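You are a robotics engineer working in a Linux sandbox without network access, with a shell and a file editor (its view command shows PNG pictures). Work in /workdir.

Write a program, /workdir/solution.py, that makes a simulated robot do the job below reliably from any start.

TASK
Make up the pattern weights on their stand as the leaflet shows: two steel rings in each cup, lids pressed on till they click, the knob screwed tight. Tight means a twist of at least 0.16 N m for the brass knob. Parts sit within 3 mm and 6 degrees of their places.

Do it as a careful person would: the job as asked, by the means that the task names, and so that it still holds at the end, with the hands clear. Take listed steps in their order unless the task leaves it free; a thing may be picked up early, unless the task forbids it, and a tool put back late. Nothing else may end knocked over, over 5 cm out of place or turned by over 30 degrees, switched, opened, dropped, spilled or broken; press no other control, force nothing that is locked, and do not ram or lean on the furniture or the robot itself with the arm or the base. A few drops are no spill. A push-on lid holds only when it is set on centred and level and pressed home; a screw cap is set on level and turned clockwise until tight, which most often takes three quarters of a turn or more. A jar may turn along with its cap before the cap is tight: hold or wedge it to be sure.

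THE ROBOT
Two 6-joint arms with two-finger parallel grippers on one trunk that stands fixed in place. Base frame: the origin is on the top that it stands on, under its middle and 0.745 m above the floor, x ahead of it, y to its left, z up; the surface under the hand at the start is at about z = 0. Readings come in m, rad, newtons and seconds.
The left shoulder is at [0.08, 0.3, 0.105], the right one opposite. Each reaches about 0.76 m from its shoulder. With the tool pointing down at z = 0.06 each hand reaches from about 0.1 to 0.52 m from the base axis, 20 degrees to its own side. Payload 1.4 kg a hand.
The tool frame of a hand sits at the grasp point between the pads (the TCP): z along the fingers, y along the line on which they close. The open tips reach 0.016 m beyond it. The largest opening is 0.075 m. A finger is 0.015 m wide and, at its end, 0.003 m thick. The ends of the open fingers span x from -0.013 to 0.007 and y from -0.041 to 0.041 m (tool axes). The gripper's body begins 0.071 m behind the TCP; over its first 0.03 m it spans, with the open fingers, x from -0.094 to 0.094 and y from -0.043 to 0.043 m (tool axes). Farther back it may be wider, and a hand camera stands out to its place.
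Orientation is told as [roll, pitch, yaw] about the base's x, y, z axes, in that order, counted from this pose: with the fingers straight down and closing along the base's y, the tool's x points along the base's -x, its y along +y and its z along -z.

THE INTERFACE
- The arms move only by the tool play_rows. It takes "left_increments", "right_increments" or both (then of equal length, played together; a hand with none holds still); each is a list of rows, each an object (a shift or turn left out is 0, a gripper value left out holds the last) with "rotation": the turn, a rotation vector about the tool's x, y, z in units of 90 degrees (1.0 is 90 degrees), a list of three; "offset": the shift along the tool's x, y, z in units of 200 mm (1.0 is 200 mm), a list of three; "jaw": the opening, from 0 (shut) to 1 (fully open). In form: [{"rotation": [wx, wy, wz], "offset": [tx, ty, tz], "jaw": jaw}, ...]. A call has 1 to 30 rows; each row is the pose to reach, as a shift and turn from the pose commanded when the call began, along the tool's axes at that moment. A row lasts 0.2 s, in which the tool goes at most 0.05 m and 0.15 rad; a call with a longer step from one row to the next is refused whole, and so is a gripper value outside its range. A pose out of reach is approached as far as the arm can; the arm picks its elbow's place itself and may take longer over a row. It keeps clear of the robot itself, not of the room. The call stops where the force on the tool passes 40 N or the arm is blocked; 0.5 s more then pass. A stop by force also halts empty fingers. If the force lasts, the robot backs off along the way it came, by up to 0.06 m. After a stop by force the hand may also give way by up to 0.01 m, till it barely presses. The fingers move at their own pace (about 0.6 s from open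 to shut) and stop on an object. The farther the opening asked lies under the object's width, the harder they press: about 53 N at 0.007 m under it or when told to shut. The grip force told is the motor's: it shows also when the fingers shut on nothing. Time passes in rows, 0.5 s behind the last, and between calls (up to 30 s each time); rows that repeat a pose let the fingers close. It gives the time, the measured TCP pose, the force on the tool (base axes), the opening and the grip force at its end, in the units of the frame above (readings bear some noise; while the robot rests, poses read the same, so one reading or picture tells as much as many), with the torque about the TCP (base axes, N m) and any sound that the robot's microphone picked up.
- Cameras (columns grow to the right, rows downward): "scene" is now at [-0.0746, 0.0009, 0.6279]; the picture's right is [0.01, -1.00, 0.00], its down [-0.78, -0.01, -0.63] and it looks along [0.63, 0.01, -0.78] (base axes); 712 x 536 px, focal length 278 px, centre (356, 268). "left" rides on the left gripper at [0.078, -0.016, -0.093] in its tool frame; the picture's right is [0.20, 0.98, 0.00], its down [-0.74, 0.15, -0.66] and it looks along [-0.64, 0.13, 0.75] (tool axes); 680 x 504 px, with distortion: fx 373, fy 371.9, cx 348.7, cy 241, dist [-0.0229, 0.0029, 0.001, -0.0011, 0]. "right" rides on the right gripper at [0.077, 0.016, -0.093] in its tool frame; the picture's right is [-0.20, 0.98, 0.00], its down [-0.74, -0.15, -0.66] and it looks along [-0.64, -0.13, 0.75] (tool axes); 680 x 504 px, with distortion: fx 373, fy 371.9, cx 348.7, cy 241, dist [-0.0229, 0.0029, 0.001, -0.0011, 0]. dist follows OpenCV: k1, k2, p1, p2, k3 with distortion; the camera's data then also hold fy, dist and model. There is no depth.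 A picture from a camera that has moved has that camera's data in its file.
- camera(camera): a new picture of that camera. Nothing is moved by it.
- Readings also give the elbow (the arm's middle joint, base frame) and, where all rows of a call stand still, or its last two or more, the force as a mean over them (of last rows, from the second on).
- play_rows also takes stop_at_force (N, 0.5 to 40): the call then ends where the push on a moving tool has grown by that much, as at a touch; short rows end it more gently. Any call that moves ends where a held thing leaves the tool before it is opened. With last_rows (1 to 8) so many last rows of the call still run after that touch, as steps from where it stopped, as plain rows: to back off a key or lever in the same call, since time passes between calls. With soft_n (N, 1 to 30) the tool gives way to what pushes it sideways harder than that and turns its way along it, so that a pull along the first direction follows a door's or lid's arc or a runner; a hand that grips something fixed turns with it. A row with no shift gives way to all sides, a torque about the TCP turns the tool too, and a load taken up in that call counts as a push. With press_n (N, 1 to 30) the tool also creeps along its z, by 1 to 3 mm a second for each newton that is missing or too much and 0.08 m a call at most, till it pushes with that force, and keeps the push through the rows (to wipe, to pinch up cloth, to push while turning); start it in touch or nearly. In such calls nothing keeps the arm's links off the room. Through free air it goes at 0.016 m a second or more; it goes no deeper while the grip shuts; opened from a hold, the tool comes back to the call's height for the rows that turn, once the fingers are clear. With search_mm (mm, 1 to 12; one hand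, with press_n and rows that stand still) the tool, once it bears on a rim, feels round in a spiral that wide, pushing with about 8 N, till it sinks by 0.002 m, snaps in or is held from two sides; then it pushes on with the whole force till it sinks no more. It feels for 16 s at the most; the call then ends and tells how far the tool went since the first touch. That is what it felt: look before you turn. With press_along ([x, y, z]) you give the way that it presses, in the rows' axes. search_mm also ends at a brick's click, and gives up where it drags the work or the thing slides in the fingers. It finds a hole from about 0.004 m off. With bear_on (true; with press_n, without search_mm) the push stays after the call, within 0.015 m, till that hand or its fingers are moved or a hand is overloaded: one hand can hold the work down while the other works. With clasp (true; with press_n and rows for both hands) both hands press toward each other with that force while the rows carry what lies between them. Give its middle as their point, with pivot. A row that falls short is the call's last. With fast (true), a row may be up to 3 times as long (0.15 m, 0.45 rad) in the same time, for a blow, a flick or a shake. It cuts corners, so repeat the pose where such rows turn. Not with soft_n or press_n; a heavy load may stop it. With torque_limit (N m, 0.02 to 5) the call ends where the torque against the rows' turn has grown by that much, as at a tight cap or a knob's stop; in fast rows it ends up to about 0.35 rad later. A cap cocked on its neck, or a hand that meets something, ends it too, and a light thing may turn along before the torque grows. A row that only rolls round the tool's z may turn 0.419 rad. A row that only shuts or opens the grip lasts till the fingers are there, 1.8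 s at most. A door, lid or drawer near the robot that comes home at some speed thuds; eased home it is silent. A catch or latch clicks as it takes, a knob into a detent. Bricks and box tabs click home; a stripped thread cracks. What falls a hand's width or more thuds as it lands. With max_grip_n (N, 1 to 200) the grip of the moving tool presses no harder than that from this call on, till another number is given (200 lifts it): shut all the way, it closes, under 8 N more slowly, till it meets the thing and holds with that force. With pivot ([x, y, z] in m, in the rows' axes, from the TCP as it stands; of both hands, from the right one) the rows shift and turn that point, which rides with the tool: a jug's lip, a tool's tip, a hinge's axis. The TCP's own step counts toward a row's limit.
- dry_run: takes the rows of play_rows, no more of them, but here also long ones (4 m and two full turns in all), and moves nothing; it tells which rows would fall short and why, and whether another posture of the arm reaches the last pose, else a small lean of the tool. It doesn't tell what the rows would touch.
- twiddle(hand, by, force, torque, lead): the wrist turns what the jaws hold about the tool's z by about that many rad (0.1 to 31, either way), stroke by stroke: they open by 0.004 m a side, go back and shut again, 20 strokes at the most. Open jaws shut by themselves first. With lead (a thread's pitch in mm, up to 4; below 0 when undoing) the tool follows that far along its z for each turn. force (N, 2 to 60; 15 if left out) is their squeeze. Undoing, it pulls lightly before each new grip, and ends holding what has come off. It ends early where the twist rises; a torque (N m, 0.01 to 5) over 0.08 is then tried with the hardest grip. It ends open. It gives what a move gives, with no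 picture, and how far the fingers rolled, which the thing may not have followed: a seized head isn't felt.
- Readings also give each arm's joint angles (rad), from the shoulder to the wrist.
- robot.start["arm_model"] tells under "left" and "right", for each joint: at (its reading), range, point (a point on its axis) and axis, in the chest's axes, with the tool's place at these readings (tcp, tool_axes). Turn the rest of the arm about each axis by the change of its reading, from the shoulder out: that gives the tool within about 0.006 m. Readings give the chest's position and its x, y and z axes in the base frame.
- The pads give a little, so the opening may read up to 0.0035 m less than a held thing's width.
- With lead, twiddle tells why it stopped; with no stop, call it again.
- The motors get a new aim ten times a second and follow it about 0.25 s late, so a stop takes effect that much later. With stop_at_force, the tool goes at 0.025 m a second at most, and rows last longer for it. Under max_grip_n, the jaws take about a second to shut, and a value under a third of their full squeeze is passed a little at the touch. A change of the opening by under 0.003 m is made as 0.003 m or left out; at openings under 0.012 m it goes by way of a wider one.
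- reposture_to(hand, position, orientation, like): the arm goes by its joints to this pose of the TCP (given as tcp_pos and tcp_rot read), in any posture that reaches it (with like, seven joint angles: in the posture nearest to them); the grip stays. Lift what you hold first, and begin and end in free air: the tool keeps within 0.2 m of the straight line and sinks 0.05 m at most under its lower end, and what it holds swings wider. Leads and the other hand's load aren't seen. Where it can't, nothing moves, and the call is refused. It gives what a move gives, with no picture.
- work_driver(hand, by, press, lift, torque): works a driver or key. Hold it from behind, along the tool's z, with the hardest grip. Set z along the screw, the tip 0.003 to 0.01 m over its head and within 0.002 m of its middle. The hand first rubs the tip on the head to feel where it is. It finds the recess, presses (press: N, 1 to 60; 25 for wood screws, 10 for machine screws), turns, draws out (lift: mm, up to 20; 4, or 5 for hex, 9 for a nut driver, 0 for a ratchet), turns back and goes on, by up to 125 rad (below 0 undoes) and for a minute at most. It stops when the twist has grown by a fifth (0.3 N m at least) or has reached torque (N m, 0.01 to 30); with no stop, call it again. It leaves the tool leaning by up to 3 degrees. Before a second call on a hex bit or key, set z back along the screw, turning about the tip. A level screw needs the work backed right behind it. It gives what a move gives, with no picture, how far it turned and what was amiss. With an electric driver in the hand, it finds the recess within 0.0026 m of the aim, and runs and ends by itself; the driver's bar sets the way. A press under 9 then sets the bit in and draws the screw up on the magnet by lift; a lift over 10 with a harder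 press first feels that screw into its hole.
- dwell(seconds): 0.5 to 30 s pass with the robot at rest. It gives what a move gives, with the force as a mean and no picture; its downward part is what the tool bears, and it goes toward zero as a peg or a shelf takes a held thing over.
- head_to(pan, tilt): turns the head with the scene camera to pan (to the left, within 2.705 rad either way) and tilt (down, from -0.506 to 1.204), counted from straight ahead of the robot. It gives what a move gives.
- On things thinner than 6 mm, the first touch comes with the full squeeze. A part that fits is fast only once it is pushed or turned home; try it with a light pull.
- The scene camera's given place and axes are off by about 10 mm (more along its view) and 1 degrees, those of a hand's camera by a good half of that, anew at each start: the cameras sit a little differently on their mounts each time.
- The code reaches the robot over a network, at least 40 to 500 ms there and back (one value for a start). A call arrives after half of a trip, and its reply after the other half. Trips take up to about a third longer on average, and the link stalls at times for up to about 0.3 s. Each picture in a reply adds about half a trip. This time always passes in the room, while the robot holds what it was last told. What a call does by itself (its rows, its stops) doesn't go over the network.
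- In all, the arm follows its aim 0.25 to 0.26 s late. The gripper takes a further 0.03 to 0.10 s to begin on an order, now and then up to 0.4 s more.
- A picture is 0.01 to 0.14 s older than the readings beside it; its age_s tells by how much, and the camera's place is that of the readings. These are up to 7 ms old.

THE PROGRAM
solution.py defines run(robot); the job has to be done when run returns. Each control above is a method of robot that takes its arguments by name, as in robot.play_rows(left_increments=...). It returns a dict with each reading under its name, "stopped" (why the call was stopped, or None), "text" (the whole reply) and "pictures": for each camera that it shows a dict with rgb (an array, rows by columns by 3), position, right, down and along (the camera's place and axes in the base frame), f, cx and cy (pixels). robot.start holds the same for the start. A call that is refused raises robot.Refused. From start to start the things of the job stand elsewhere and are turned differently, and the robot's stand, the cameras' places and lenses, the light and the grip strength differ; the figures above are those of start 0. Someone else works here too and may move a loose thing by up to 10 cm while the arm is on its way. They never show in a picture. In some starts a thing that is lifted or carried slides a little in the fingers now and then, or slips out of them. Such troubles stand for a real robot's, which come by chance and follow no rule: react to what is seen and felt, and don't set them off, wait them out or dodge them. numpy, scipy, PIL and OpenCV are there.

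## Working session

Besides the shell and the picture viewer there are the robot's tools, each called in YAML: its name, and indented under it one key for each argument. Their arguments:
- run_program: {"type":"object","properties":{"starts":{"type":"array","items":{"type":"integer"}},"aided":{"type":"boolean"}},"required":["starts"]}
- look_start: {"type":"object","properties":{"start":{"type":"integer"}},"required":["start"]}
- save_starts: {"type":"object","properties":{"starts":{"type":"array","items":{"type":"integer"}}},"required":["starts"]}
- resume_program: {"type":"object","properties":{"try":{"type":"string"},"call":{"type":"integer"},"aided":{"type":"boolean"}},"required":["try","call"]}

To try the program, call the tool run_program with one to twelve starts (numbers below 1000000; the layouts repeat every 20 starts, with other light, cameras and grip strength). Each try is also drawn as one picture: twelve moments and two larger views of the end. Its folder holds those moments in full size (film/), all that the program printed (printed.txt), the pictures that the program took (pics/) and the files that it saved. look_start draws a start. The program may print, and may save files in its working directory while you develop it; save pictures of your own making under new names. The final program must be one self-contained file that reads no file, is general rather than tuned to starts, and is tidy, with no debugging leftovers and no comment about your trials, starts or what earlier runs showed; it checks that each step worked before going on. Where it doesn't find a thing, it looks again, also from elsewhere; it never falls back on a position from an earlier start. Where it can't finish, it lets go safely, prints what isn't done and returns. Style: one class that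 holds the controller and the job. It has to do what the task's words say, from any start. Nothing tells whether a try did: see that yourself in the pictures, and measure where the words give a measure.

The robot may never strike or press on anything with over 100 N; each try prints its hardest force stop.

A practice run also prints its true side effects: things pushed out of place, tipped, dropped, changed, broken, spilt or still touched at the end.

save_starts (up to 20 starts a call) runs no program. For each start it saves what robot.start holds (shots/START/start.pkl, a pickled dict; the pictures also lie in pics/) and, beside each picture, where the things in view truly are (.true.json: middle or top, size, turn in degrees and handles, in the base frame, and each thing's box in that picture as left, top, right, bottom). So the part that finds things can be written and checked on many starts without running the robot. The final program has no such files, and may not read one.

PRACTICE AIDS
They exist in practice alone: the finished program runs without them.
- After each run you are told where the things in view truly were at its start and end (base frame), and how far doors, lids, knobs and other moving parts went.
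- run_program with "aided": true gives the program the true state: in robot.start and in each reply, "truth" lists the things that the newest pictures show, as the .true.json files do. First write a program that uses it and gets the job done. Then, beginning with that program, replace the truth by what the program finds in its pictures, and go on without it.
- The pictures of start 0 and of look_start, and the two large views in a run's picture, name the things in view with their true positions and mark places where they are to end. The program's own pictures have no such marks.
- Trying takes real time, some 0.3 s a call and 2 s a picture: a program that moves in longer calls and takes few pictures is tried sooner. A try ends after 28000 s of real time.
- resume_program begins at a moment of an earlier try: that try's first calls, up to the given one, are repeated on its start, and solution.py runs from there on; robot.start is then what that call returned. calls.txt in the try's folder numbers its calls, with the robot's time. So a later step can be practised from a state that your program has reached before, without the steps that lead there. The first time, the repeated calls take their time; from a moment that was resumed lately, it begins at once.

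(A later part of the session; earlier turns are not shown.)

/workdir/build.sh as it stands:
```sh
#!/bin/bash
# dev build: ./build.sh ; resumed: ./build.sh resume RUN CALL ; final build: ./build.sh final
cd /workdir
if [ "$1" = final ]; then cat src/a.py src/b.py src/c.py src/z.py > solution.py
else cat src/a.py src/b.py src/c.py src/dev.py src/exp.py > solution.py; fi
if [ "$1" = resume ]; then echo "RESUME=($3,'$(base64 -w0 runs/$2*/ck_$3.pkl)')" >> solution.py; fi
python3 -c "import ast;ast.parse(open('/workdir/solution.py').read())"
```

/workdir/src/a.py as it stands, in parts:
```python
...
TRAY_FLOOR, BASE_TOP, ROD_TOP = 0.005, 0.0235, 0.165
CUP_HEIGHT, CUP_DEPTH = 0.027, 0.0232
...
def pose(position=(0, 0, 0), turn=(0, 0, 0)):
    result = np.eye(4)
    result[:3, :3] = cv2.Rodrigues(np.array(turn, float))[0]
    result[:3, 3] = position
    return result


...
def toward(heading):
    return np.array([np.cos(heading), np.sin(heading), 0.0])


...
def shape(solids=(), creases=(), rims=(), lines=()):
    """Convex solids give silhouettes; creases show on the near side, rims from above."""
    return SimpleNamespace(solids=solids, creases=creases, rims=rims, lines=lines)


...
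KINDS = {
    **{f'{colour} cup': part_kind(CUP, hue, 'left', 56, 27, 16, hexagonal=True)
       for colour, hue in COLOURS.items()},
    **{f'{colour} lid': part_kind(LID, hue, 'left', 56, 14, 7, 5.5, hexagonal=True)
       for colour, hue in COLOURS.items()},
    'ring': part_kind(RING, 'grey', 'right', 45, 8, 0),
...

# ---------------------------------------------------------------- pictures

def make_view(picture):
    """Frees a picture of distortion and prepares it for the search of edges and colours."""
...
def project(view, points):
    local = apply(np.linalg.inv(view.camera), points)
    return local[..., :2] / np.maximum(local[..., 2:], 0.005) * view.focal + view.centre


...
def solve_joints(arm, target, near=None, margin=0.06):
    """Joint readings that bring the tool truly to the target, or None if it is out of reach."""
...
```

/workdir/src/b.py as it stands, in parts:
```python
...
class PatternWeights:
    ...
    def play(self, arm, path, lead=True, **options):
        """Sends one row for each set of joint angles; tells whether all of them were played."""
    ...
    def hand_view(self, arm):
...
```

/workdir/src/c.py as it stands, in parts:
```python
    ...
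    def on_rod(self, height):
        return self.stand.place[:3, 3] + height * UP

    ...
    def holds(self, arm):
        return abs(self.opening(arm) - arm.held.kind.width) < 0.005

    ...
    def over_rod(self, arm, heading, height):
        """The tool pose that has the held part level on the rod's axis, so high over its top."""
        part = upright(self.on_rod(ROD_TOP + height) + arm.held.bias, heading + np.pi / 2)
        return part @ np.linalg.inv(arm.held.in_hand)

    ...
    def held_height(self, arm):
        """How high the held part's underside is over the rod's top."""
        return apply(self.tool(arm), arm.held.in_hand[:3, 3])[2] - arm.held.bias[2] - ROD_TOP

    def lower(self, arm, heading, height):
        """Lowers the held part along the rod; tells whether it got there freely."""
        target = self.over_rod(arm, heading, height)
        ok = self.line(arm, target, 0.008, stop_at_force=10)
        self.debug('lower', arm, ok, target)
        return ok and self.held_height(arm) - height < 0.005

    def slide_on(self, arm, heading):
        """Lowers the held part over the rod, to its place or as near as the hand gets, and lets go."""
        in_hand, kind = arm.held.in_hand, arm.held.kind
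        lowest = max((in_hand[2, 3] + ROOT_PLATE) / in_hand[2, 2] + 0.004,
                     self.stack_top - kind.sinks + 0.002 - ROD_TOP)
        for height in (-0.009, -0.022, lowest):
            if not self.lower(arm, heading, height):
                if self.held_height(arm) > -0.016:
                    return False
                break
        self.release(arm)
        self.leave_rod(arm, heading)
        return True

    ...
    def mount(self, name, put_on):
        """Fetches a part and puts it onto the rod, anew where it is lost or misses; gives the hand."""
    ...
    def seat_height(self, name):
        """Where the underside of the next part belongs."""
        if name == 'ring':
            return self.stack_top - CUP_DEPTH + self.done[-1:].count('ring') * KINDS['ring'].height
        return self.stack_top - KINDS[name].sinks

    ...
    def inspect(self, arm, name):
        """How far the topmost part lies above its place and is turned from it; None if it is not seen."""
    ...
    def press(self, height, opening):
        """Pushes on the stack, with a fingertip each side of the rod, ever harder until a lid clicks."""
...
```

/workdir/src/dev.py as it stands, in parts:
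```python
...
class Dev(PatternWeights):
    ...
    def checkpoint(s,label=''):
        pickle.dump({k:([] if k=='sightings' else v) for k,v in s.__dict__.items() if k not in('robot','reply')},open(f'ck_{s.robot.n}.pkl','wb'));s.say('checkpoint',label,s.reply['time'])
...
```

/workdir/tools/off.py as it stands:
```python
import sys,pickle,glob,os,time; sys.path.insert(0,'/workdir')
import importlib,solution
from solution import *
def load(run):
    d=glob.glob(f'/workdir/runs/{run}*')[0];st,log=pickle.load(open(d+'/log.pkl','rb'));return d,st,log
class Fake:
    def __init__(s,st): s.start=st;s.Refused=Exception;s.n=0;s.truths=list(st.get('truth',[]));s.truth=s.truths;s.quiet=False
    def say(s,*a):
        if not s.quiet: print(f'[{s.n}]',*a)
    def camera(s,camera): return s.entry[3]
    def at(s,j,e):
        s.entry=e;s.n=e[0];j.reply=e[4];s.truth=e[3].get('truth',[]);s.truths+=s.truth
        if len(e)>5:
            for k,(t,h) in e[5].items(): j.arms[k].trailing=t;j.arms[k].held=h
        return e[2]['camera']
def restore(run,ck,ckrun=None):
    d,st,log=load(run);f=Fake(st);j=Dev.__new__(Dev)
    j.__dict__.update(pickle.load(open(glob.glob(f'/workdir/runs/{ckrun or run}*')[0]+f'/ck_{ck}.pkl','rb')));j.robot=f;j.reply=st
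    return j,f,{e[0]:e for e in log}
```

```bash
cd /workdir && cat > tools/lg.sh <<'E'
#!/bin/bash
# lg.sh RUN from to
grep -v "^ \[" /workdir/runs/$1*/log.txt | awk -F'[][]' -v a=$2 -v b=$3 '$2>=a && $2<=b' | sed 's/! play_rows//; s/hand out of reach, approached as far as the arm can//' | cut -c1-${4:-200}
E
chmod +x tools/lg.sh; tools/lg.sh 039_start2 0 400 | grep -n "checkpoint\|FAILED\|inspect\|seek" | cut -c1-250 | tail -22; for s in 6 9 13 2; do grep -h "placed\|grip lag" runs/039_start$s/log.txt | sed 's/.*minus true//; s/.*up)//; s/tip z.*//' | tr -d '\n'; echo; done
```

```text
91:[144]    seek ring [183.7  22.1   1. ] 27 [180.   8.  16.] [282. -14.  16.] [ 50. -12.  16.]
97:[151]    TAKE FAILED 0.0593
100:[155]    seek ring [182.3  21.5   2.6] 25 [180.   8.  16.] [284. -14.  16.] [ 50. -12.  16.]
112:[174]    MOUNT FAILED None 0.0433 [('stand', 324, 78, 83, -85.0, 0), ('cup', 324, 78, 37, 158.0, 0), ('ring', 323, 60, 177, -75.0, 5)]
116:[187]    MOUNT FAILED None 0.0429 [('stand', 324, 78, 83, -85.0, 0), ('cup', 324, 78, 37, 158.0, 0)]
119:[200]    MOUNT FAILED None 0.0426 [('stand', 324, 78, 83, -85.0, 0), ('cup', 324, 78, 37, 158.0, 0)]
129:[222]    TAKE FAILED 0.0186
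130:[226]    seek ring [ 304.5 -134.3    5.7] 25 [ 294. -150.   16.] [284. -14.  16.] [378.  -8.  16.]
141:[246]    MOUNT FAILED None 0.0437 [('stand', 324, 78, 83, -85.0, 0), ('cup', 324, 78, 37, 158.0, 0)]
144:[261]    MOUNT FAILED None 0.0437 [('stand', 324, 78, 83, -85.0, 0), ('cup', 324, 78, 37, 158.0, 0), ('ring', 337, 67, 179, -69.0, 4)]
159:[302]   inspect q 0.74/121 [-0.1  0.2  1.9] yaw 5.1 tilt 1.2 [('stand', 324, 78, 83, -85.0, 0)] [('stand', 324, 78, 83, -85.0, 0), ('ring', 323, 77, 32, -67.0, 0), ('cup', 324, 77, 37, 159.0, 0)]
160:[302]   inspect q 0.00/0 [-324.2  -77.5  -29.2] yaw 25.2 tilt 0.0 [('stand', 324, 78, 83, -85.0, 0)] [('stand', 324, 78, 83, -85.0, 0), ('ring', 323, 77, 32, -67.0, 0), ('cup', 324, 77, 37, 159.0, 0)]
161:[304]   inspect q 0.79/123 [ 1.4 -0.3  1.6] yaw 5.1 tilt 1.1 [('stand', 324, 78, 83, -85.0, 0)] [('stand', 324, 78, 83, -85.0, 0), ('ring', 323, 77, 32, -67.0, 0), ('cup', 324, 77, 37, 159.0, 0)]
162:[304]   inspect q 0.00/0 [-324.2  -77.5  -28.9] yaw 25.2 tilt 0.0 [('stand', 324, 78, 83, -85.0, 0)] [('stand', 324, 78, 83, -85.0, 0), ('ring', 323, 77, 32, -67.0, 0), ('cup', 324, 77, 37, 159.0, 0)]
163:[306]   inspect q 0.80/122 [ 1.3 -0.3  1.4] yaw 5.8 tilt 1.3 [('stand', 324, 78, 83, -85.0, 0)] [('stand', 324, 78, 83, -85.0, 0), ('ring', 323, 77, 32, -67.0, 0), ('cup', 324, 77, 37, 159.0, 0)]
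164:[306]   inspect q 0.00/0 [-324.2  -77.5  -28.7] yaw 25.2 tilt 0.0 [('stand', 324, 78, 83, -85.0, 0)] [('stand', 324, 78, 83, -85.0, 0), ('ring', 323, 77, 32, -67.0, 0), ('cup', 324, 77, 37, 159.0, 0)]
165:[316]   inspect q 0.77/124 [0.2 0.3 2.2] yaw 3.7 tilt 1.5 [('stand', 324, 78, 83, -85.0, 0)] [('stand', 324, 78, 83, -85.0, 0), ('ring', 323, 77, 32, -67.0, 0), ('cup', 324, 77, 37, 159.0, 0)]
166:[316]   inspect q 0.00/0 [-326.3  -79.6  -29.5] yaw 25.0 tilt 0.0 [('stand', 324, 78, 83, -85.0, 0)] [('stand', 324, 78, 83, -85.0, 0), ('ring', 323, 77, 32, -67.0, 0), ('cup', 324, 77, 37, 159.0, 0)]
167:[318]   inspect q 0.74/124 [0.3 0.  1.7] yaw 3.9 tilt 1.4 [('stand', 324, 78, 83, -85.0, 0)] [('stand', 324, 78, 83, -85.0, 0), ('ring', 323, 77, 32, -67.0, 0), ('cup', 324, 77, 37, 159.0, 0)]
168:[318]   inspect q 0.00/0 [-326.3  -79.6  -29. ] yaw 25.0 tilt 0.0 [('stand', 324, 78, 83, -85.0, 0)] [('stand', 324, 78, 83, -85.0, 0), ('ring', 323, 77, 32, -67.0, 0), ('cup', 324, 77, 37, 159.0, 0)]
169:[320]   inspect q 0.70/124 [ 0.1 -0.3  0.9] yaw 4.3 tilt 0.5 [('stand', 324, 78, 83, -85.0, 0)] [('stand', 324, 78, 83, -85.0, 0), ('ring', 323, 77, 32, -67.0, 0), ('cup', 324, 77, 37, 159.0, 0)]
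170:[320]   inspect q 0.00/0 [-326.3  -79.6  -28.2] yaw 25.0 tilt 0.0 [('stand', 324, 78, 83, -85.0, 0)] [('stand', 324, 78, 83, -85.0, 0), ('ring', 323, 77, 32, -67.0, 0), ('cup', 324, 77, 37, 159.0, 0)]
 [0.2 1.8] [-3.8  1.5 -1.3]  [ 0.8  0.9 -1.8]  [ 2.5 -0.8] [ 0.  -0.5  0.3]  [ 2.4 -0.7] [ 0.7 -0.6  0.2]  [-0.5  2.9] [-0.6 -1.1 -0.4]  [-0.8  2. ] [-1.3  0.1 -2.4]  [ 2.9 -1.4] [-0.7  0.1  0.3]  [ 3.7 -0.8] [-1.5 -1.1  0.3]  [0.2 2.1] [-1.8 -0.2 -2.2]  [-0.7  1.9] [-0.1  0.4 -2.6]  [ 4.1 -1.7] [-0.6 -1.   0.1]  [ 3.4 -1.7] [-0.3  0.1  0.8]  [ 3.  -1.3] [-0.6  0.4  0.5]  [-0.5  2.9] [-2.4  1.5 -0.6]  [ 4.7 -0.8] [-1.  -0.6 -0.5]  [ 5.5 -2.3] [-0.9 -2.9 -3. ] 
 [-1.9  0.1] [-0.6  1.9 -1.4]  [ 0.3 -1.7] [-0.8 -1.  -0.5]  [ 0.7 -1.8] [-0.9 -0.4 -0.1]  [-2.8  1.5] [-1.4 -0.8 -2.1]  [-2.8  1.1] [-0.9  0.4 -1.5]  [ 1.3 -1.8] [-1.1 -0.   0.4]  [ 1.5 -2.7] [-0.2 -0.9  0.5]  [-2.2  1.1] [-0.8  0.2  0.4]  [-2.4  0.5] [-1.1 -0.1 -2. ]  [ 0.6 -1.4] [-0.2 -0.9  0.3]  [ 1.6 -2.3] [-0.3  0.4 -0.1]  [-3.   1.7] [-0.5 -0.1  0. ]  [ 1.8 -2.9] [-1.1 -0.8 -1.6]  [ 1.6 -3.2] [-1.3 -0.2 -1.7] 
 [-2.6  0.2] [-1.8  0.3 -2.6]  [-1.8 -1.2] [-1.3 -0.9 -0.3]  [-1.3 -1. ] [-1.   0.4  0.9]  [-1.4 -0.7] [-1.7  0.1  0.7]  [-2.6 -1.1] [-0.7  0.4  0. ] 
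 [-0.7  1.7] [-1.   0.6 -1.3]  [0.3 0.1] [-0.9  0.  -0.8]  [0.3 0.3] [ 0.3  0.4 -0.3]  [ 1.5 -0.3] [-0.8 -0.1 -0.4]  [ 0.3 -1.3] [-0.6  0.1 -0.9] 
```

```bash
cd /workdir && cat tools/ov.py | head -20; python3 - <<'E'
import cv2,numpy as np,glob
fs=['039_start9/o089.jpg','039_start6/o368.jpg','039_start6/o373.jpg','039_start2/o302i.jpg','039_start2/o316i.jpg','039_start6/o124i.jpg']
ims=[cv2.resize(cv2.imread('runs/'+f),(560,415),interpolation=cv2.INTER_AREA) for f in fs]
cv2.imwrite('my/t.png',np.vstack([np.hstack(ims[:3]),np.hstack(ims[3:])]))
E
```

```text
import sys,glob,cv2,numpy as np
d=glob.glob(f'/workdir/runs/{sys.argv[1]}*')[0];cols=int(sys.argv[2]);w=int(sys.argv[3]);ims=[]
for a in sys.argv[4:]:
    for f in sorted(glob.glob(f'{d}/{a}*.jpg')+glob.glob(f'{d}/{a}*.png')):
        im=cv2.imread(f)
        if '/pics/' in f and 'scene' not in f: im=im[::-1,::-1]
        im=cv2.resize(im,(w,w*504//680),interpolation=cv2.INTER_AREA);cv2.putText(im,f.split('/')[-1][:-4],(5,15),0,.5,(0,255,255),1);ims.append(im)
while len(ims)%cols: ims.append(ims[0]*0)
cv2.imwrite('/workdir/my/t.png',np.vstack([np.hstack(ims[i:i+cols]) for i in range(0,len(ims),cols)]))
```

View /workdir/my/t.png

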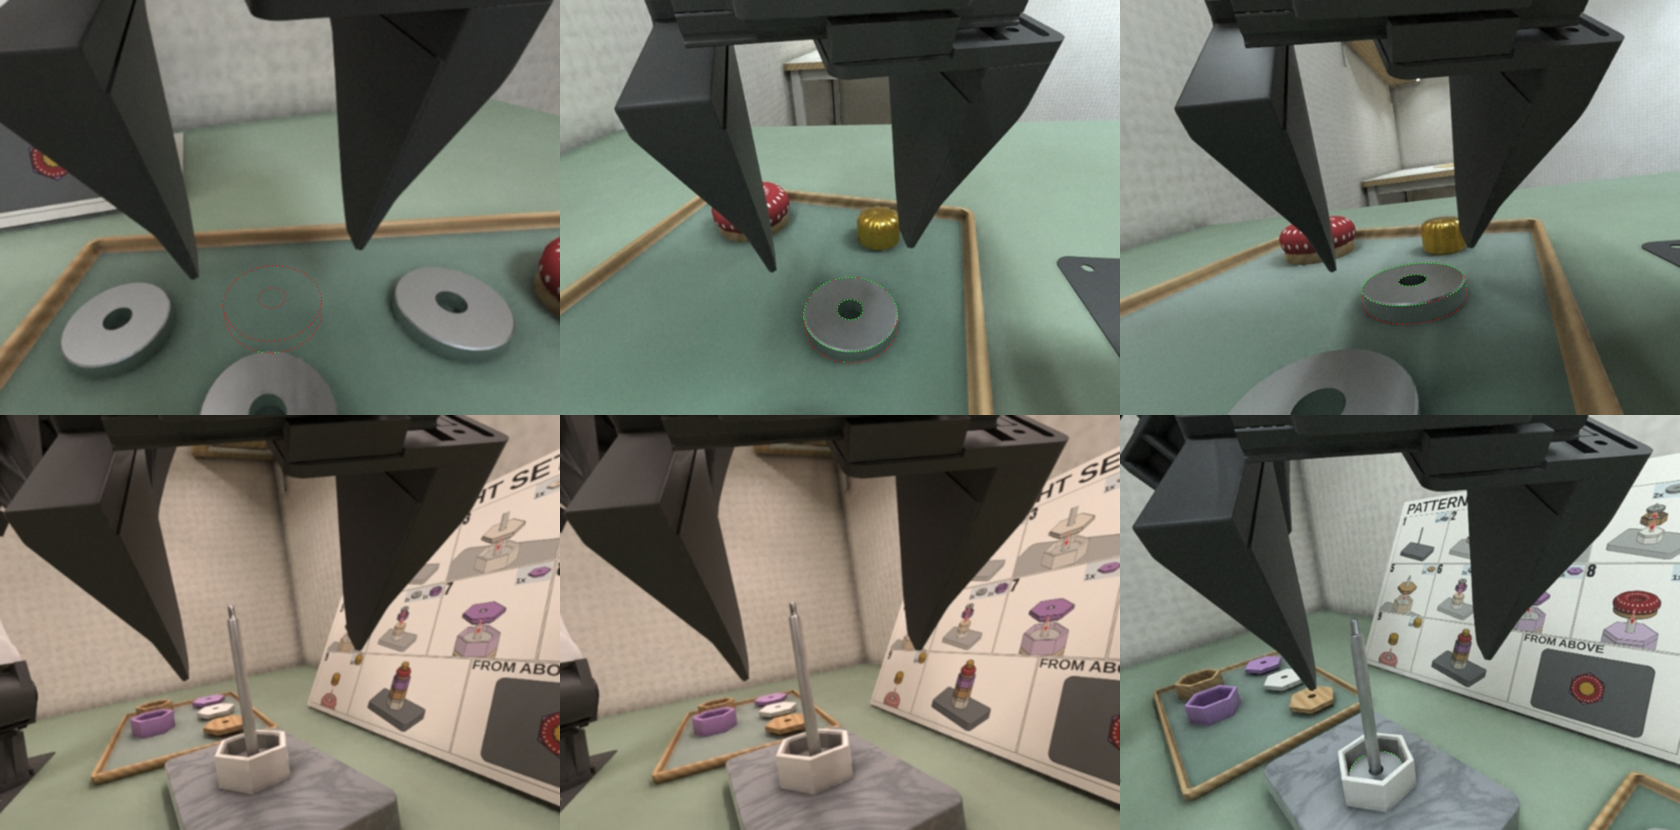

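```bash
cd /workdir && python3 - <<'E'
a=open('src/a.py').read();b=open('src/b.py').read();c=open('src/c.py').read()
def sub(s,old,new,n=1):
    assert s.count(old)>=1,old
    return s.replace(old,new) if n==0 else s.replace(old,new,n)
c=sub(c,'''        for height in (-0.009, -0.022, lowest):
            if not self.lower(arm, heading, height):
''','''        for height in (-0.009, -0.022, lowest):
            if not self.lower(arm, heading, height) and not self.wiggle(arm, heading):
''')
c=sub(c,'''    def slide_on(self, arm, heading):''','''    def wiggle(self, arm, heading):
        """Stirs a part that has caught on the shoulder under the stud; tells whether it sinks."""
        height = self.held_height(arm)
        if not -0.016 < height < -0.007 or not self.holds(arm):
            return False
        target, path = self.over_rod(arm, heading, height - 0.008), [arm.aim]
        for angle, radius in zip(np.arange(24) * np.pi / 4, np.r_[np.linspace(0.001, 0.003, 22), 0, 0]):
            path.append(solve_joints(arm, pose(radius * toward(angle)) @ target, path[-1], 0.0))
        ok = all(joints is not None for joints in path) and self.play(arm, path[1:])
        self.debug('lower', arm, ('wiggle', ok), target)
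        return ok and self.held_height(arm) < height - 0.004

    def slide_on(self, arm, heading):''')
open('src/c.py','w').write(c)
E
cat > src/exp.py <<'E'
def experiment(j):
    global PUSHES
    arm=j.arms['left'];name='white lid';j.done.pop();j.stack_top=BASE_TOP+CUP_HEIGHT
    j.inspect(arm,name)
    for forces in ((19,),(22,),(25,),(28,),(28,)):
        PUSHES=forces;j.open_lids=1
        j.press(j.seat_height(name)+KINDS[name].height,0.03)
        j.inspect(arm,name)
E
./build.sh resume 039_start6 189
```

```text
(no output)
```

resume_program:
  try: "039_start6"
  call: 189
  aided: true

```text
start 6: the program ran to its end; ended at 612 s after 56 calls; force stops 0; side effects: none; picture: runs/040_start6/film.png
truly, at the start (base frame, m): weight stand middle [0.248, -0.024, 0.083], turned -94.0 degrees; weight cup middle [0.198, 0.165, 0.018], turned -94.0 degrees; steel ring middle [0.234, -0.193, 0.009], turned -99.0 degrees; steel ring middle [0.328, -0.209, 0.009], turned -99.0 degrees; weight cup middle [0.212, 0.349, 0.018], turned -94.0 degrees; steel ring middle [0.223, -0.264, 0.009], turned -99.0 degrees; steel ring middle [0.317, -0.28, 0.009], turned -99.0 degrees; weight cup middle [0.205, 0.257, 0.018], turned -94.0 degrees; steel ring middle [0.211, -0.335, 0.009], turned -99.0 degrees; steel ring middle [0.305, -0.351, 0.009], turned -99.0 degrees; ring pincushion middle [0.294, -0.419, 0.018], turned -99.0 degrees; weight lid middle [0.305, 0.249, 0.012], turned -94.0 degrees; weight lid middle [0.298, 0.158, 0.012], turned -94.0 degrees; weight lid middle [0.312, 0.341, 0.012], turned -94.0 degrees; ring tray middle [0.267, -0.305, 0.007], turned -99.0 degrees; cup tray middle [0.255, 0.253, 0.007], turned -94.0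 degrees
truly, at the end (base frame, m): weight stand middle [0.248, -0.024, 0.083], turned -94.0 degrees; weight cup middle [0.249, -0.024, 0.037], turned -152.0 degrees; steel ring middle [0.234, -0.193, 0.009], turned -99.0 degrees; weight cup middle [0.212, 0.349, 0.018], turned -94.0 degrees; steel ring middle [0.223, -0.264, 0.009], turned -99.0 degrees; weight cup middle [0.205, 0.257, 0.018], turned -94.0 degrees; steel ring middle [0.211, -0.335, 0.009], turned -99.0 degrees; steel ring middle [0.305, -0.351, 0.009], turned -99.0 degrees; ring pincushion middle [0.294, -0.419, 0.018], turned -99.0 degrees; weight lid middle [0.248, -0.024, 0.053], turned -152.0 degrees; weight lid middle [0.298, 0.158, 0.012], turned -94.0 degrees; weight lid middle [0.312, 0.341, 0.012], turned -94.0 degrees; brass knob middle [0.2, -0.404, 0.015], turned -99.0 degrees; cup tray middle [0.255, 0.253, 0.007], turned -94.0 degrees; pattern weight set leaflet middle [0.529, 0.002, 0.133], turned -89.0 degrees; ring tray middle [0.267, -0.305, 0.007], turned -99.0 degrees
```

```bash
cd /workdir; tools/lg.sh 040_start6 0 999 220 | sed "s/\[('stand[^]]*\]//"; sed -n '190,204p' runs/040_start6/calls.txt
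```

```text
[191]   inspect q 0.89/94 [-0.1  0.   2.1] yaw 3.1 tilt 0.4  [('cup', 249, -25, 37, -151.0, 0), ('ring', 248, -24, 40, -64.0, 0), ('lid', 249, -25, 53, -151.0, 0)]
[191]   press left 0.92 -1.0374508310379875 (19,)
[195]   settle 2 [-0.3  0.9 -1.2]
[201]   inspect q 0.83/94 [-0.  -0.   2.2] yaw 2.9 tilt 0.4  [('cup', 249, -25, 37, -151.0, 0), ('ring', 248, -24, 40, -64.0, 0), ('lid', 249, -25, 53, -151.0, 0)]
[201]   press left 0.92 -1.0374508310379875 (22,)
[204]   settle 1 [-0.9 -0.1 -0.9]
[206]    {} stopped in row 12 (left hand): the arm was blocked (hand on something outside); the commanded pose is now the measured one ["left : row 11 (row 11: the arm would meet the robot's body; short by 0.01 m and 0.0
[207]   ~play left 3 from [101.8 -19.6 243.   -6.1 151.    5.1] to [101.8 -21.8 239.3  -0.2 151.    5.1] off [-0.   0.4  0.1  6.7  0.1 -0.6]
[208]   ~play left 6 from [101.7 -28.4 242.5   3.3 150.9   5.1] to [101.4 -56.4 251.6  22.2 150.7   4.9] off [-0.4 -0.1 -0.7  7.1 -0.2 -1.2]
[211]   inspect q 0.87/94 [-0.9 -0.5  1.8] yaw 2.4 tilt 0.5  [('cup', 248, -24, 37, -152.0, 0), ('ring', 248, -24, 40, -64.0, 0), ('lid', 248, -24, 53, -152.0, 0)]
[211]   press left 0.92 -0.7874508310379875 (25,)
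[217]   settle 3 [-0.  -0.7  0.1]
[219]    {} stopped in row 12 (left hand): the arm was blocked (hand on something outside); the commanded pose is now the measured one ["left : row 11 (row 11: the arm would meet the robot's body; short by 0.005 m and 0.
[221]   ~play left 6 from [113.4 -25.6 239.5   7.2 179.7  27.2] to [123.1 -50.6 247.5  26.2 187.5  33.4] off [ 0.1 -0.3 -0.2  7.3 -1.2 -0.1]
[224]   inspect q 0.90/94 [0.  0.2 1.7] yaw 2.8 tilt 0.4  [('cup', 248, -24, 37, -152.0, 0), ('ring', 248, -24, 40, -64.0, 0), ('lid', 248, -24, 53, -152.0, 0)]
[224]   press left 0.92 -0.5374508310379875 (28,)
[230]   settle 3 [ 0.5 -0.2  1.7]
[236]   inspect q 0.90/94 [-0.1 -0.2  1.9] yaw 2.6 tilt 0.4  [('cup', 249, -24, 37, -152.0, 0), ('ring', 248, -24, 40, -64.0, 0), ('lid', 248, -24, 53, -152.0, 0)]
[236]   press left 0.92 -0.5374508310379875 (28,)
[239]   settle 1 [-0.6 -0.2 -1. ]
[245]   inspect q 0.86/94 [0.1 0.  2. ] yaw 2.4 tilt 0.4  [('cup', 249, -24, 37, -152.0, 0), ('ring', 248, -24, 40, -64.0, 0), ('lid', 248, -24, 53, -152.0, 0)]
[245] end 611.9 82.70793986320496
190 457.4 s play_rows
191 457.5 s camera
192 461.5 s play_rows
193 463.3 s play_rows
194 468.0 s play_rows
195 472.7 s play_rows
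196 474.4 s play_rows
197 479.0 s play_rows
198 480.3 s play_rows
199 482.2 s play_rows
200 485.7 s play_rows
201 485.9 s camera
202 489.7 s play_rows
203 491.5 s play_rows
204 496.2 s play_rows
```

```bash
cd /workdir && grep -h "inspect q\|heard\|press " runs/037_start13/log.txt | tail -4 | sed "s/\[('stand[^]]*\]//" | cut -c1-200; cat > src/exp.py <<'E'
def experiment(j):
    global PUSHES
    name='white lid'
    arm=j.mount(name,j.slide_on);j.inspect(arm,name);j.checkpoint('lid lies')
    PUSHES=(4,7,10,13,16,19,22);j.open_lids=1
    j.press(j.seat_height(name)+KINDS[name].height+.002,0.03)
    j.inspect(arm,name)
E
./build.sh resume 039_start9 158
```

```text
[173]   inspect q 0.77/100 [-0.1  0.1  2.8] yaw 4.0 tilt 0.3  [('cup', 341, 146, 37, -150.0, 0), ('ring', 341, 146, 40, -76.0, 0), ('lid', 341, 146, 53, -150.0, 0)]
[173]   press right 0.92 1.008577280153597 (19, 22, 25, 28)
[179]   ! play_rows {} None ['heard: snap']
[207]   inspect q 0.99/162 [ 0.6 -0.3  1.3] yaw 3.5 tilt 0.6  [('ring', 341, 146, 40, -76.0, 0), ('lid', 341, 146, 53, -150.0, 0), ('cup', 342, 145, 73, -151.0, 0)]
```

resume_program:
  try: "039_start9"
  call: 158
  aided: true

```text
start 9: the program ran to its end; ended at 517 s after 40 calls; force stops 0; side effects: none; picture: runs/041_start9/film.png
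truly, at the start (base frame, m): weight stand middle [0.34, -0.034, 0.083], turned -97.0 degrees; weight cup middle [0.272, 0.156, 0.018], turned -75.0 degrees; steel ring middle [0.264, -0.208, 0.009], turned -102.0 degrees; steel ring middle [0.357, -0.228, 0.009], turned -102.0 degrees; weight cup middle [0.224, 0.334, 0.018], turned -75.0 degrees; steel ring middle [0.25, -0.279, 0.009], turned -102.0 degrees; steel ring middle [0.343, -0.298, 0.009], turned -102.0 degrees; weight cup middle [0.248, 0.245, 0.018], turned -75.0 degrees; steel ring middle [0.235, -0.349, 0.009], turned -102.0 degrees; steel ring middle [0.328, -0.369, 0.009], turned -102.0 degrees; ring pincushion middle [0.314, -0.436, 0.018], turned -102.0 degrees; weight lid middle [0.345, 0.271, 0.012], turned -75.0 degrees; weight lid middle [0.369, 0.182, 0.012], turned -75.0 degrees; weight lid middle [0.321, 0.36, 0.012], turned -75.0 degrees; cup tray middle [0.296, 0.258, 0.007], turned -75.0 degrees; ring tray middle [0.292, -0.321, 0.007], turned -102.0 degrees
truly, at the end (base frame, m): weight stand middle [0.34, -0.034, 0.083], turned -97.0 degrees; weight cup middle [0.34, -0.035, 0.037], turned -154.0 degrees; steel ring middle [0.357, -0.227, 0.009], turned -102.0 degrees; weight cup middle [0.224, 0.334, 0.018], turned -75.0 degrees; steel ring middle [0.25, -0.279, 0.009], turned -102.0 degrees; weight cup middle [0.248, 0.245, 0.018], turned -75.0 degrees; steel ring middle [0.235, -0.349, 0.009], turned -102.0 degrees; steel ring middle [0.328, -0.368, 0.009], turned -102.0 degrees; ring pincushion middle [0.314, -0.436, 0.018], turned -102.0 degrees; weight lid middle [0.34, -0.035, 0.053], turned -154.0 degrees; weight lid middle [0.369, 0.182, 0.012], turned -75.0 degrees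; weight lid middle [0.321, 0.36, 0.012], turned -75.0 degrees; brass knob middle [0.221, -0.417, 0.015], turned -102.0 degrees; pattern weight set leaflet middle [0.569, -0.036, 0.133], turned -89.0 degrees; cup tray middle [0.296, 0.258, 0.007], turned -75.0 degrees; ring tray middle [0.292, -0.321, 0.007], turned -102.0 degrees
```

```bash
cd /workdir; tools/lg.sh 041_start9 0 999 220 | sed "s/\[('stand[^]]*\]//"; tail -14 runs/041_start9/calls.txt
```

```text
[158]    fetch white lid left [343.  272.5   5. ] 0.62 15
[163]   hover white lid q 1.00 [0.4 0.4 0.1] blend [0.3 0.3 0.1]
[165]   settle 1 [ 0.2 -0.8  0.2]
[166]   hover white lid q 0.99 [ 0.9 -0.2  1.1] blend [ 1.1 -0.1  0.7]
[166]   placed [342.5 272.3   6.9] minus true [-2.5  1.3]
[167]   grip lag (fwd,left,up) [-0.1  0.2 -1.2] tip z 12.6 [-0.5, 0.1, 1.2]
[175]   settle 2 [-0.5  0.8 -2. ]
[177]   view left q 0.86/152 0.83/115 d [-0.5 -1.9  6.2] stand [-0.7 -1.1  2.9] tilt 0.0
[177]   view right q 0.75/52 0.91/174 d [-1.4 -3.8  7.9] stand [ 0.8 -1.1 -1.3] tilt 0.3
[177]   aim [ 0.2 -2.8  6.6] bias [-1.2  3.3  3.2] in_hand [ 9.5 -0.6 21.1] true  [('lid', 340, -37, 178, -154.0, 1)]
[180]   settle 3 [0.3 0.2 1.6]
[181]   lower True lag [ 0.7 -0.1 -2.7] tip z 162.0 [1.3, -1.2, 0.5]
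[182]   lower True lag [ 0.1 -0.8 -1.8] tip z 149.9 [2.0, -2.1, 0.9]
[183]   lower True lag [-0.1 -0.3 -0.1] tip z 86.8 [0.6, -2.1, 0.8]
[189]   inspect q 0.85/104 [-0.8 -0.3  2.4] yaw 3.5 tilt 0.7  [('cup', 340, -35, 37, -154.0, 0), ('ring', 340, -35, 40, -55.0, 0), ('lid', 340, -35, 53, -154.0, 0)]
[189] checkpoint lid lies 493.4
[189]   press left 0.92 -0.8724279162963045 (4, 7, 10, 13, 16, 19, 22)
[192]   settle 1 [ 0.6 -0.3  1.3]
[194]    {} None ['heard: snap']
[198]   inspect q 0.86/104 [-0.7 -0.   2.3] yaw 3.6 tilt 0.2  [('cup', 340, -35, 37, -154.0, 0), ('ring', 340, -35, 40, -55.0, 0), ('lid', 340, -35, 53, -154.0, 0)]
[198] end 516.2 65.91045498847961
185 482.3 s play_rows
186 484.3 s play_rows
187 489.5 s play_rows
188 493.4 s play_rows
189 493.6 s camera
190 498.3 s play_rows
191 500.3 s play_rows
192 505.1 s play_rows
193 507.0 s play_rows
194 508.8 s play_rows
195 510.2 s play_rows
196 512.2 s play_rows
197 516.2 s play_rows
198 516.5 s camera
```

```bash
cd /workdir && for s in 6 9; do tools/lg.sh 039_start$s 500 620 200 | grep "stroke h\|tighten h\|turned h" | awk '{print $1,$2,$4,$(NF-4),$(NF-3),$(NF-2),$(NF-1),$NF}' | tr '\n' ';' | sed 's/stroke//g' | fold -w 4000; echo; done; tools/lg.sh 036 400 700 200 | grep "tighten h" | awk '{print $1,$4,$(NF-8),$(NF-4),$(NF-3),$(NF-2),$(NF-1),$NF}'
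```

```text
[550] turned 25.9 c37:-151 c73:-91 c109:149 p144:-18 k170:-11;[556]  27.3 c37:-151 c73:-91 c109:149 p144:-18 k170:-90;[559]  33.7 c37:-151 c73:-91 c109:149 p144:-18 k170:-164;[561]  33.9 c37:-151 c73:-91 c109:149 p144:-18 k170:122;[563]  33.8 c37:-151 c73:-91 c109:149 p144:-18 k170:49;[565]  33.8 c37:-151 c73:-91 c109:149 p144:-18 k169:-26;[567]  33.9 c37:-151 c73:-91 c109:149 p144:-18 k169:-101;[569]  33.9 c37:-151 c73:-91 c109:149 p144:-18 k169:-176;[571]  33.9 c37:-151 c73:-91 c109:149 p144:-18 k169:106;[573]  33.7 c37:-151 c73:-91 c109:149 p144:-18 k169:33;[575]  33.8 c37:-151 c73:-91 c109:149 p144:-18 k168:-39;[578]  33.4 c37:-151 c73:-91 c109:149 p144:-18 k168:-112;[580]  33.7 c37:-151 c73:-91 c109:149 p144:-18 k168:177;[582]  33.7 c37:-151 c73:-91 c109:149 p144:-18 k168:104;[584]  33.7 c37:-151 c73:-91 c109:149 p144:-18 k168:33;[586]  33.4 c37:-151 c73:-91 c109:149 p144:-18 k167:-40;[588]  33.8 c37:-151 c73:-91 c109:149 p144:-18 k167:-111;[590]  34.0 c37:-151 c73:-91 c109:149 p144:-18 k167:177;[592]  33.7 c37:-151 c73:-91 c109:149 p144:-18 k167:105;[594]  33.6 c37:-151 c73:-91 c109:149 p144:-18 k167:32;[596]  34.2 c37:-152 c73:-92 c109:148 p144:-19 k166:-39;[598]  34.7 c37:-153 c73:-93 c109:147 p144:-22 k166:-96;[600]  34.4 c37:-154 c73:-94 c109:146 p144:-23 k166:-99;[602]  34.0 c37:-154 c73:-95 c109:145 p144:-25 k166:-103;[604]  33.9 c37:-155 c73:-95 c109:145 p144:-26 k166:-106;[612] tighten 54.1 c37:-156 c73:-97 c109:143 p144:-29 k166:-160;[613] tighten 33.0 c37:-156 c73:-97 c108:143 p144:-29 k166:179;[616] tighten 55.5 c37:-157 c73:-98 c108:142 p143:-31 k166:128;[617] tighten 33.7 c37:-157 c73:-99 c109:141 p143:-34 k166:106;[620] tighten 55.6 c37:-158 c73:-100 c108:140 p143:-36 k166:56;
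[522] turned 3.1 c37:-154 c72:146 c108:-153 p142:-30 k170:-43;[528]  -7.6 c37:-154 c72:146 c108:-153 p142:-30 k170:-150;[530]  -7.4 c37:-154 c72:146 c108:-153 p142:-30 k170:101;[532]  -7.4 c37:-154 c72:146 c108:-153 p142:-30 k169:-7;[534]  -7.5 c37:-154 c72:146 c108:-153 p142:-30 k169:-116;[536]  -7.3 c37:-154 c72:146 c108:-153 p142:-30 k169:136;[538]  -7.5 c37:-154 c72:146 c108:-153 p142:-30 k169:28;[540]  -7.3 c37:-154 c72:146 c108:-153 p142:-30 k168:-80;[542]  -7.5 c37:-154 c72:146 c108:-153 p142:-30 k168:172;[544]  -7.5 c37:-154 c72:146 c108:-153 p142:-30 k168:64;[546]  -7.5 c37:-154 c72:146 c108:-153 p142:-30 k167:-44;[548]  -7.5 c37:-154 c72:146 c108:-153 p142:-30 k167:-152;[550]  -7.4 c37:-154 c72:146 c108:-153 p142:-30 k167:101;[552]  -7.6 c37:-154 c72:146 c108:-153 p142:-30 k166:-8;[554]  -7.5 c37:-154 c72:146 c108:-153 p142:-30 k166:-116;[556]  -7.5 c37:-154 c72:146 c108:-153 p142:-30 k166:136;[558]  -7.6 c37:-154 c72:146 c108:-153 p142:-30 k166:28;[561]  22.0 c37:-154 c72:146 c108:-153 p142:-30 k165:-50;[569] tighten 46.0 c37:-154 c72:146 c108:-153 p142:-30 k165:-100;[570] tighten -5.1 c37:-154 c72:146 c108:-153 p142:-30 k165:-151;[573] tighten 45.7 c37:-154 c72:146 c108:-153 p142:-30 k165:155;[574] tighten -5.1 c37:-154 c72:146 c108:-153 p142:-30 k165:103;[577] tighten 45.8 c37:-154 c72:146 c108:-153 p142:-30 k165:47;[578] tighten -2.7 c37:-154 c72:146 c108:-153 p142:-30 k165:13;[581] tighten 74.8 c37:-154 c72:146 c108:-153 p142:-30 k165:13;
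[495] 54.9 0.08 c37:163 c72:163 c108:163 p143:-21 k165:-37
[496] 7.7 0.01 c37:163 c72:163 c108:163 p143:-21 k165:-84
[499] 56.8 0.09 c37:162 c72:162 c108:162 p143:-22 k165:-127
[500] 8.9 0.08 c37:162 c72:162 c108:162 p143:-23 k165:-174
[503] 57.3 0.13 c37:161 c72:161 c108:161 p143:-26 k165:135
[504] 8.9 0.02 c37:160 c72:160 c108:160 p142:-29 k165:86
[507] 57.1 0.0 c37:160 c72:159 c108:159 p142:-30 k165:47
[508] 11.1 0.5 c37:159 c72:159 c107:158 p142:-32 k165:20
```

```bash
cd /workdir
cat > src/exp.py <<'E'
def experiment(j):
    global PUSHES
    name='white lid';arm=j.arms['left']
    for PUSHES in ((4,7),(13,),(19,),(28,)):
        j.open_lids=1
        j.press(j.seat_height(name)+KINDS[name].height+.002,0.03)
        j.inspect(arm,name)
E
./build.sh resume 041_start9 189
```

```text
(no output)
```

resume_program:
  try: "041_start9"
  call: 189
  aided: true

```text
start 9: the program ran to its end; ended at 606 s after 39 calls; force stops 0; side effects: none; picture: runs/042_start9/film.png
truly, at the start (base frame, m): weight stand middle [0.34, -0.034, 0.083], turned -97.0 degrees; weight cup middle [0.272, 0.156, 0.018], turned -75.0 degrees; steel ring middle [0.264, -0.208, 0.009], turned -102.0 degrees; steel ring middle [0.357, -0.228, 0.009], turned -102.0 degrees; weight cup middle [0.224, 0.334, 0.018], turned -75.0 degrees; steel ring middle [0.25, -0.279, 0.009], turned -102.0 degrees; steel ring middle [0.343, -0.298, 0.009], turned -102.0 degrees; weight cup middle [0.248, 0.245, 0.018], turned -75.0 degrees; steel ring middle [0.235, -0.349, 0.009], turned -102.0 degrees; steel ring middle [0.328, -0.369, 0.009], turned -102.0 degrees; ring pincushion middle [0.314, -0.436, 0.018], turned -102.0 degrees; weight lid middle [0.345,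 0.271, 0.012], turned -75.0 degrees; weight lid middle [0.369, 0.182, 0.012], turned -75.0 degrees; weight lid middle [0.321, 0.36, 0.012], turned -75.0 degrees; cup tray middle [0.296, 0.258, 0.007], turned -75.0 degrees; ring tray middle [0.292, -0.321, 0.007], turned -102.0 degrees
truly, at the end (base frame, m): weight stand middle [0.34, -0.034, 0.083], turned -97.0 degrees; weight cup middle [0.34, -0.035, 0.037], turned -154.0 degrees; steel ring middle [0.357, -0.227, 0.009], turned -102.0 degrees; weight cup middle [0.224, 0.334, 0.018], turned -75.0 degrees; steel ring middle [0.25, -0.279, 0.009], turned -102.0 degrees; weight cup middle [0.248, 0.245, 0.018], turned -75.0 degrees; steel ring middle [0.235, -0.349, 0.009], turned -102.0 degrees; steel ring middle [0.328, -0.368, 0.009], turned -102.0 degrees; ring pincushion middle [0.314, -0.436, 0.018], turned -102.0 degrees; weight lid middle [0.34, -0.035, 0.053], turned -154.0 degrees; weight lid middle [0.369, 0.182, 0.012], turned -75.0 degrees; weight lid middle [0.321, 0.36, 0.012], turned -75.0 degrees; brass knob middle [0.221, -0.417, 0.015], turned -102.0 degrees; pattern weight set leaflet middle [0.569, -0.036, 0.133], turned -89.0 degrees; cup tray middle [0.296, 0.258, 0.007], turned -75.0 degrees; ring tray middle [0.292, -0.321, 0.007], turned -102.0 degrees
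```

```bash
cd /workdir; tools/lg.sh 042_start9 0 999 220 | sed "s/\[('stand[^]]*\]//"
```

```text
[189]   press left 0.92 -0.8724279162963045 (4, 7)
[194]   settle 2 [ 1.4 -0.2 -1. ]
[196]    {} None ['heard: snap']
[200]   inspect q 0.81/102 [-0.7 -0.1  2.5] yaw 3.7 tilt 0.1  [('cup', 340, -35, 37, -154.0, 0), ('ring', 340, -35, 40, -55.0, 0), ('lid', 340, -35, 53, -154.0, 0)]
[200]   press left 0.92 -0.8724279162963045 (13,)
[204]   settle 2 [ 0.4  1.3 -0.6]
[210]   inspect q 0.86/102 [-0.6 -0.4  2. ] yaw 3.5 tilt 0.5  [('cup', 340, -35, 37, -154.0, 0), ('ring', 340, -35, 40, -55.0, 0), ('lid', 340, -35, 53, -154.0, 0)]
[210]   press left 0.92 -0.8724279162963045 (19,)
[213]   settle 1 [-0.1 -0.3  0.9]
[219]   inspect q 0.86/103 [-0.4 -0.3  2.1] yaw 3.3 tilt 0.5  [('cup', 340, -35, 37, -154.0, 0), ('ring', 340, -35, 40, -55.0, 0), ('lid', 340, -35, 53, -154.0, 0)]
[219]   press left 0.92 -0.8724279162963045 (28,)
[222]   settle 1 [ 1.3 -0.1  1.4]
[228]   inspect q 0.91/102 [-0.4 -0.3  1.8] yaw 3.3 tilt 0.6  [('cup', 340, -35, 37, -154.0, 0), ('ring', 340, -35, 40, -55.0, 0), ('lid', 340, -35, 53, -154.0, 0)]
[228] end 604.9 56.992215633392334
```

```bash
cd /workdir && python3 - <<'E'
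import sys;sys.path.insert(0,'tools')
from off import *
ims=[]
for run,n in (('039_start9',190),('042_start9',228),('039_start9',231),('039_start6',231),('039_start9',496),('039_start6',519)):
    d,st,log=load(run);e=[e for e in log if e[0]==n][0];p=e[3]['pictures'][e[2]['camera']]
    T=[t for t in e[3]['truth'] if 'stand' in t['name']][0]
    im=cv2.imread(f'{d}/o{n:03d}i.jpg')
    g=(im[...,1].astype(int)-im[...,2]>150)&(im[...,0]<60);ys,xs=np.nonzero(g);cx,cy=int(np.median(xs)),int(np.median(ys))
    raw=make_view(p).image.astype(np.uint8)[::-1,::-1,::-1];cx//=2;cy//=2
    c=raw[max(cy-40,0):cy+110,cx-75:cx+75];c=cv2.copyMakeBorder(c,0,150-c.shape[0],0,150-c.shape[1],0)
    c=cv2.resize(c,(450,450),interpolation=cv2.INTER_CUBIC);cv2.putText(c,f'{run} {n}',(5,15),0,.5,(0,255,255),1);ims.append(c)
cv2.imwrite('my/t.png',np.vstack([np.hstack(ims[:3]),np.hstack(ims[3:])]))
E
```

```text
numpy/_core/fromnumeric.py:3860: RuntimeWarning: Mean of empty slice.
  return _methods._mean(a, axis=axis, dtype=dtype,
numpy/_core/_methods.py:144: RuntimeWarning: invalid value encountered in scalar divide
  ret = ret.dtype.type(ret / rcount)
Traceback (most recent call last):
  File "<stdin>", line 8, in <module>
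ValueError: cannot convert float NaN to integer
```

View /workdir/my/t.png

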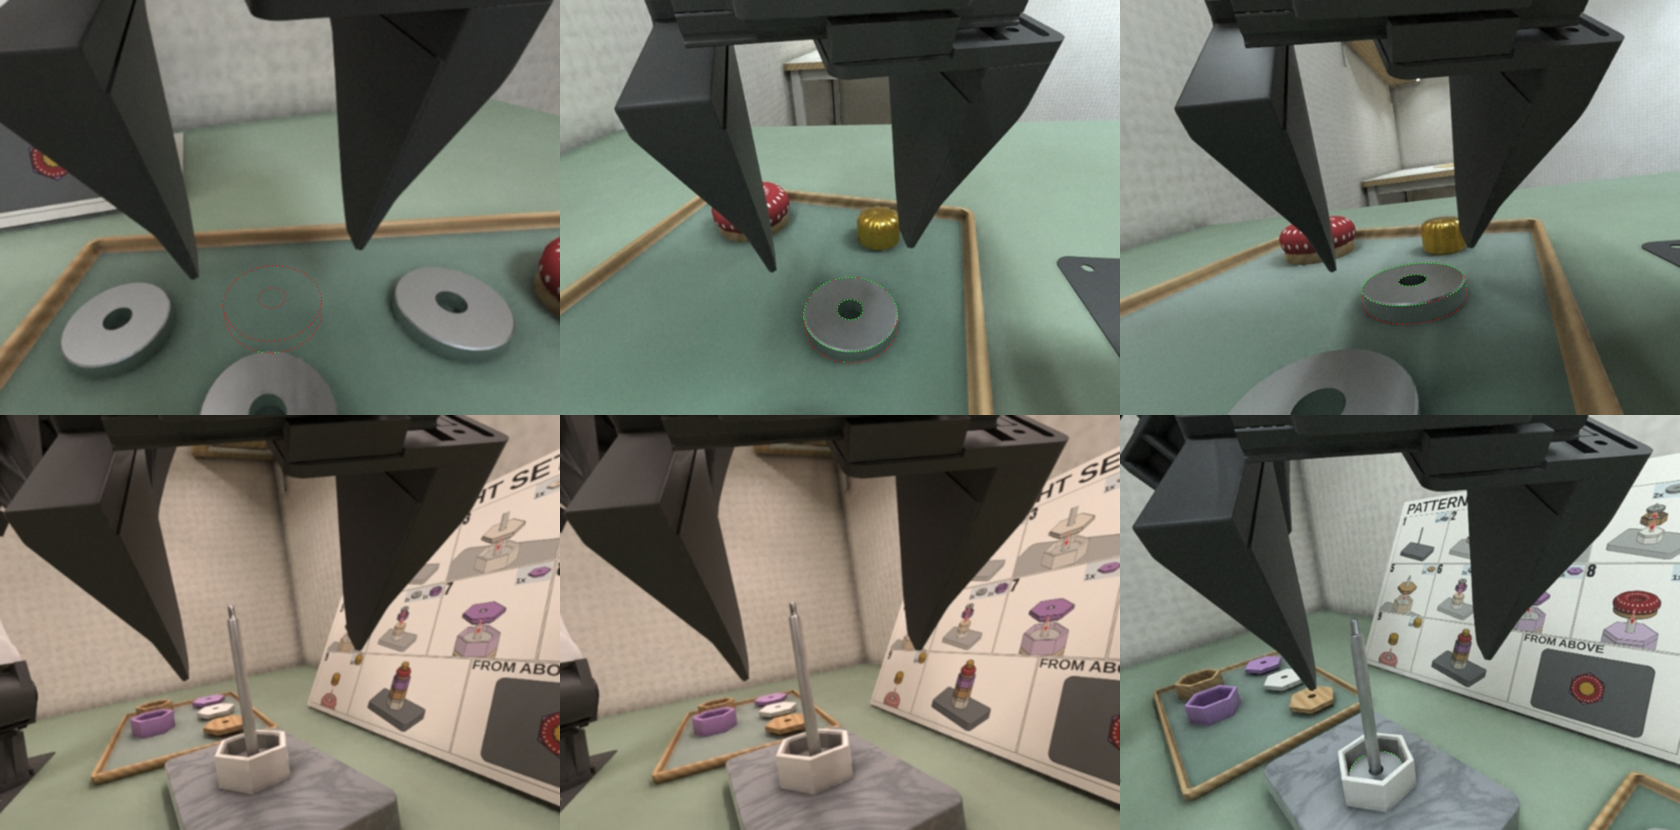

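```bash
cd /workdir && python3 - <<'E'
import sys;sys.path.insert(0,'tools')
from off import *
ims=[]
for run,n,ck,ckr,z in (('039_start9',190,158,None,.05),('042_start9',228,158,'039_start9',.05),('039_start9',231,158,None,.05),('039_start6',231,152,None,.05),('039_start9',496,158,None,.1),('039_start6',519,152,None,.1)):
    j,f,L=restore(run,ck,ckr);side=f.at(j,L[n]);v=j.hand_view(j.arms[side])
    cx,cy=project(v,j.on_rod(z));r=60 if z<.09 else 110
    c=cv2.getRectSubPix(v.image,(2*r,2*r),(cx,cy)).astype(np.uint8)[::-1,::-1,::-1]
    c=cv2.resize(c,(450,450),interpolation=cv2.INTER_CUBIC);cv2.putText(c,f'{run} {n}',(5,15),0,.5,(0,255,255),1);ims.append(c)
cv2.imwrite('my/t.png',np.vstack([np.hstack(ims[:3]),np.hstack(ims[3:])]))
E
```

```text
(no output)
```

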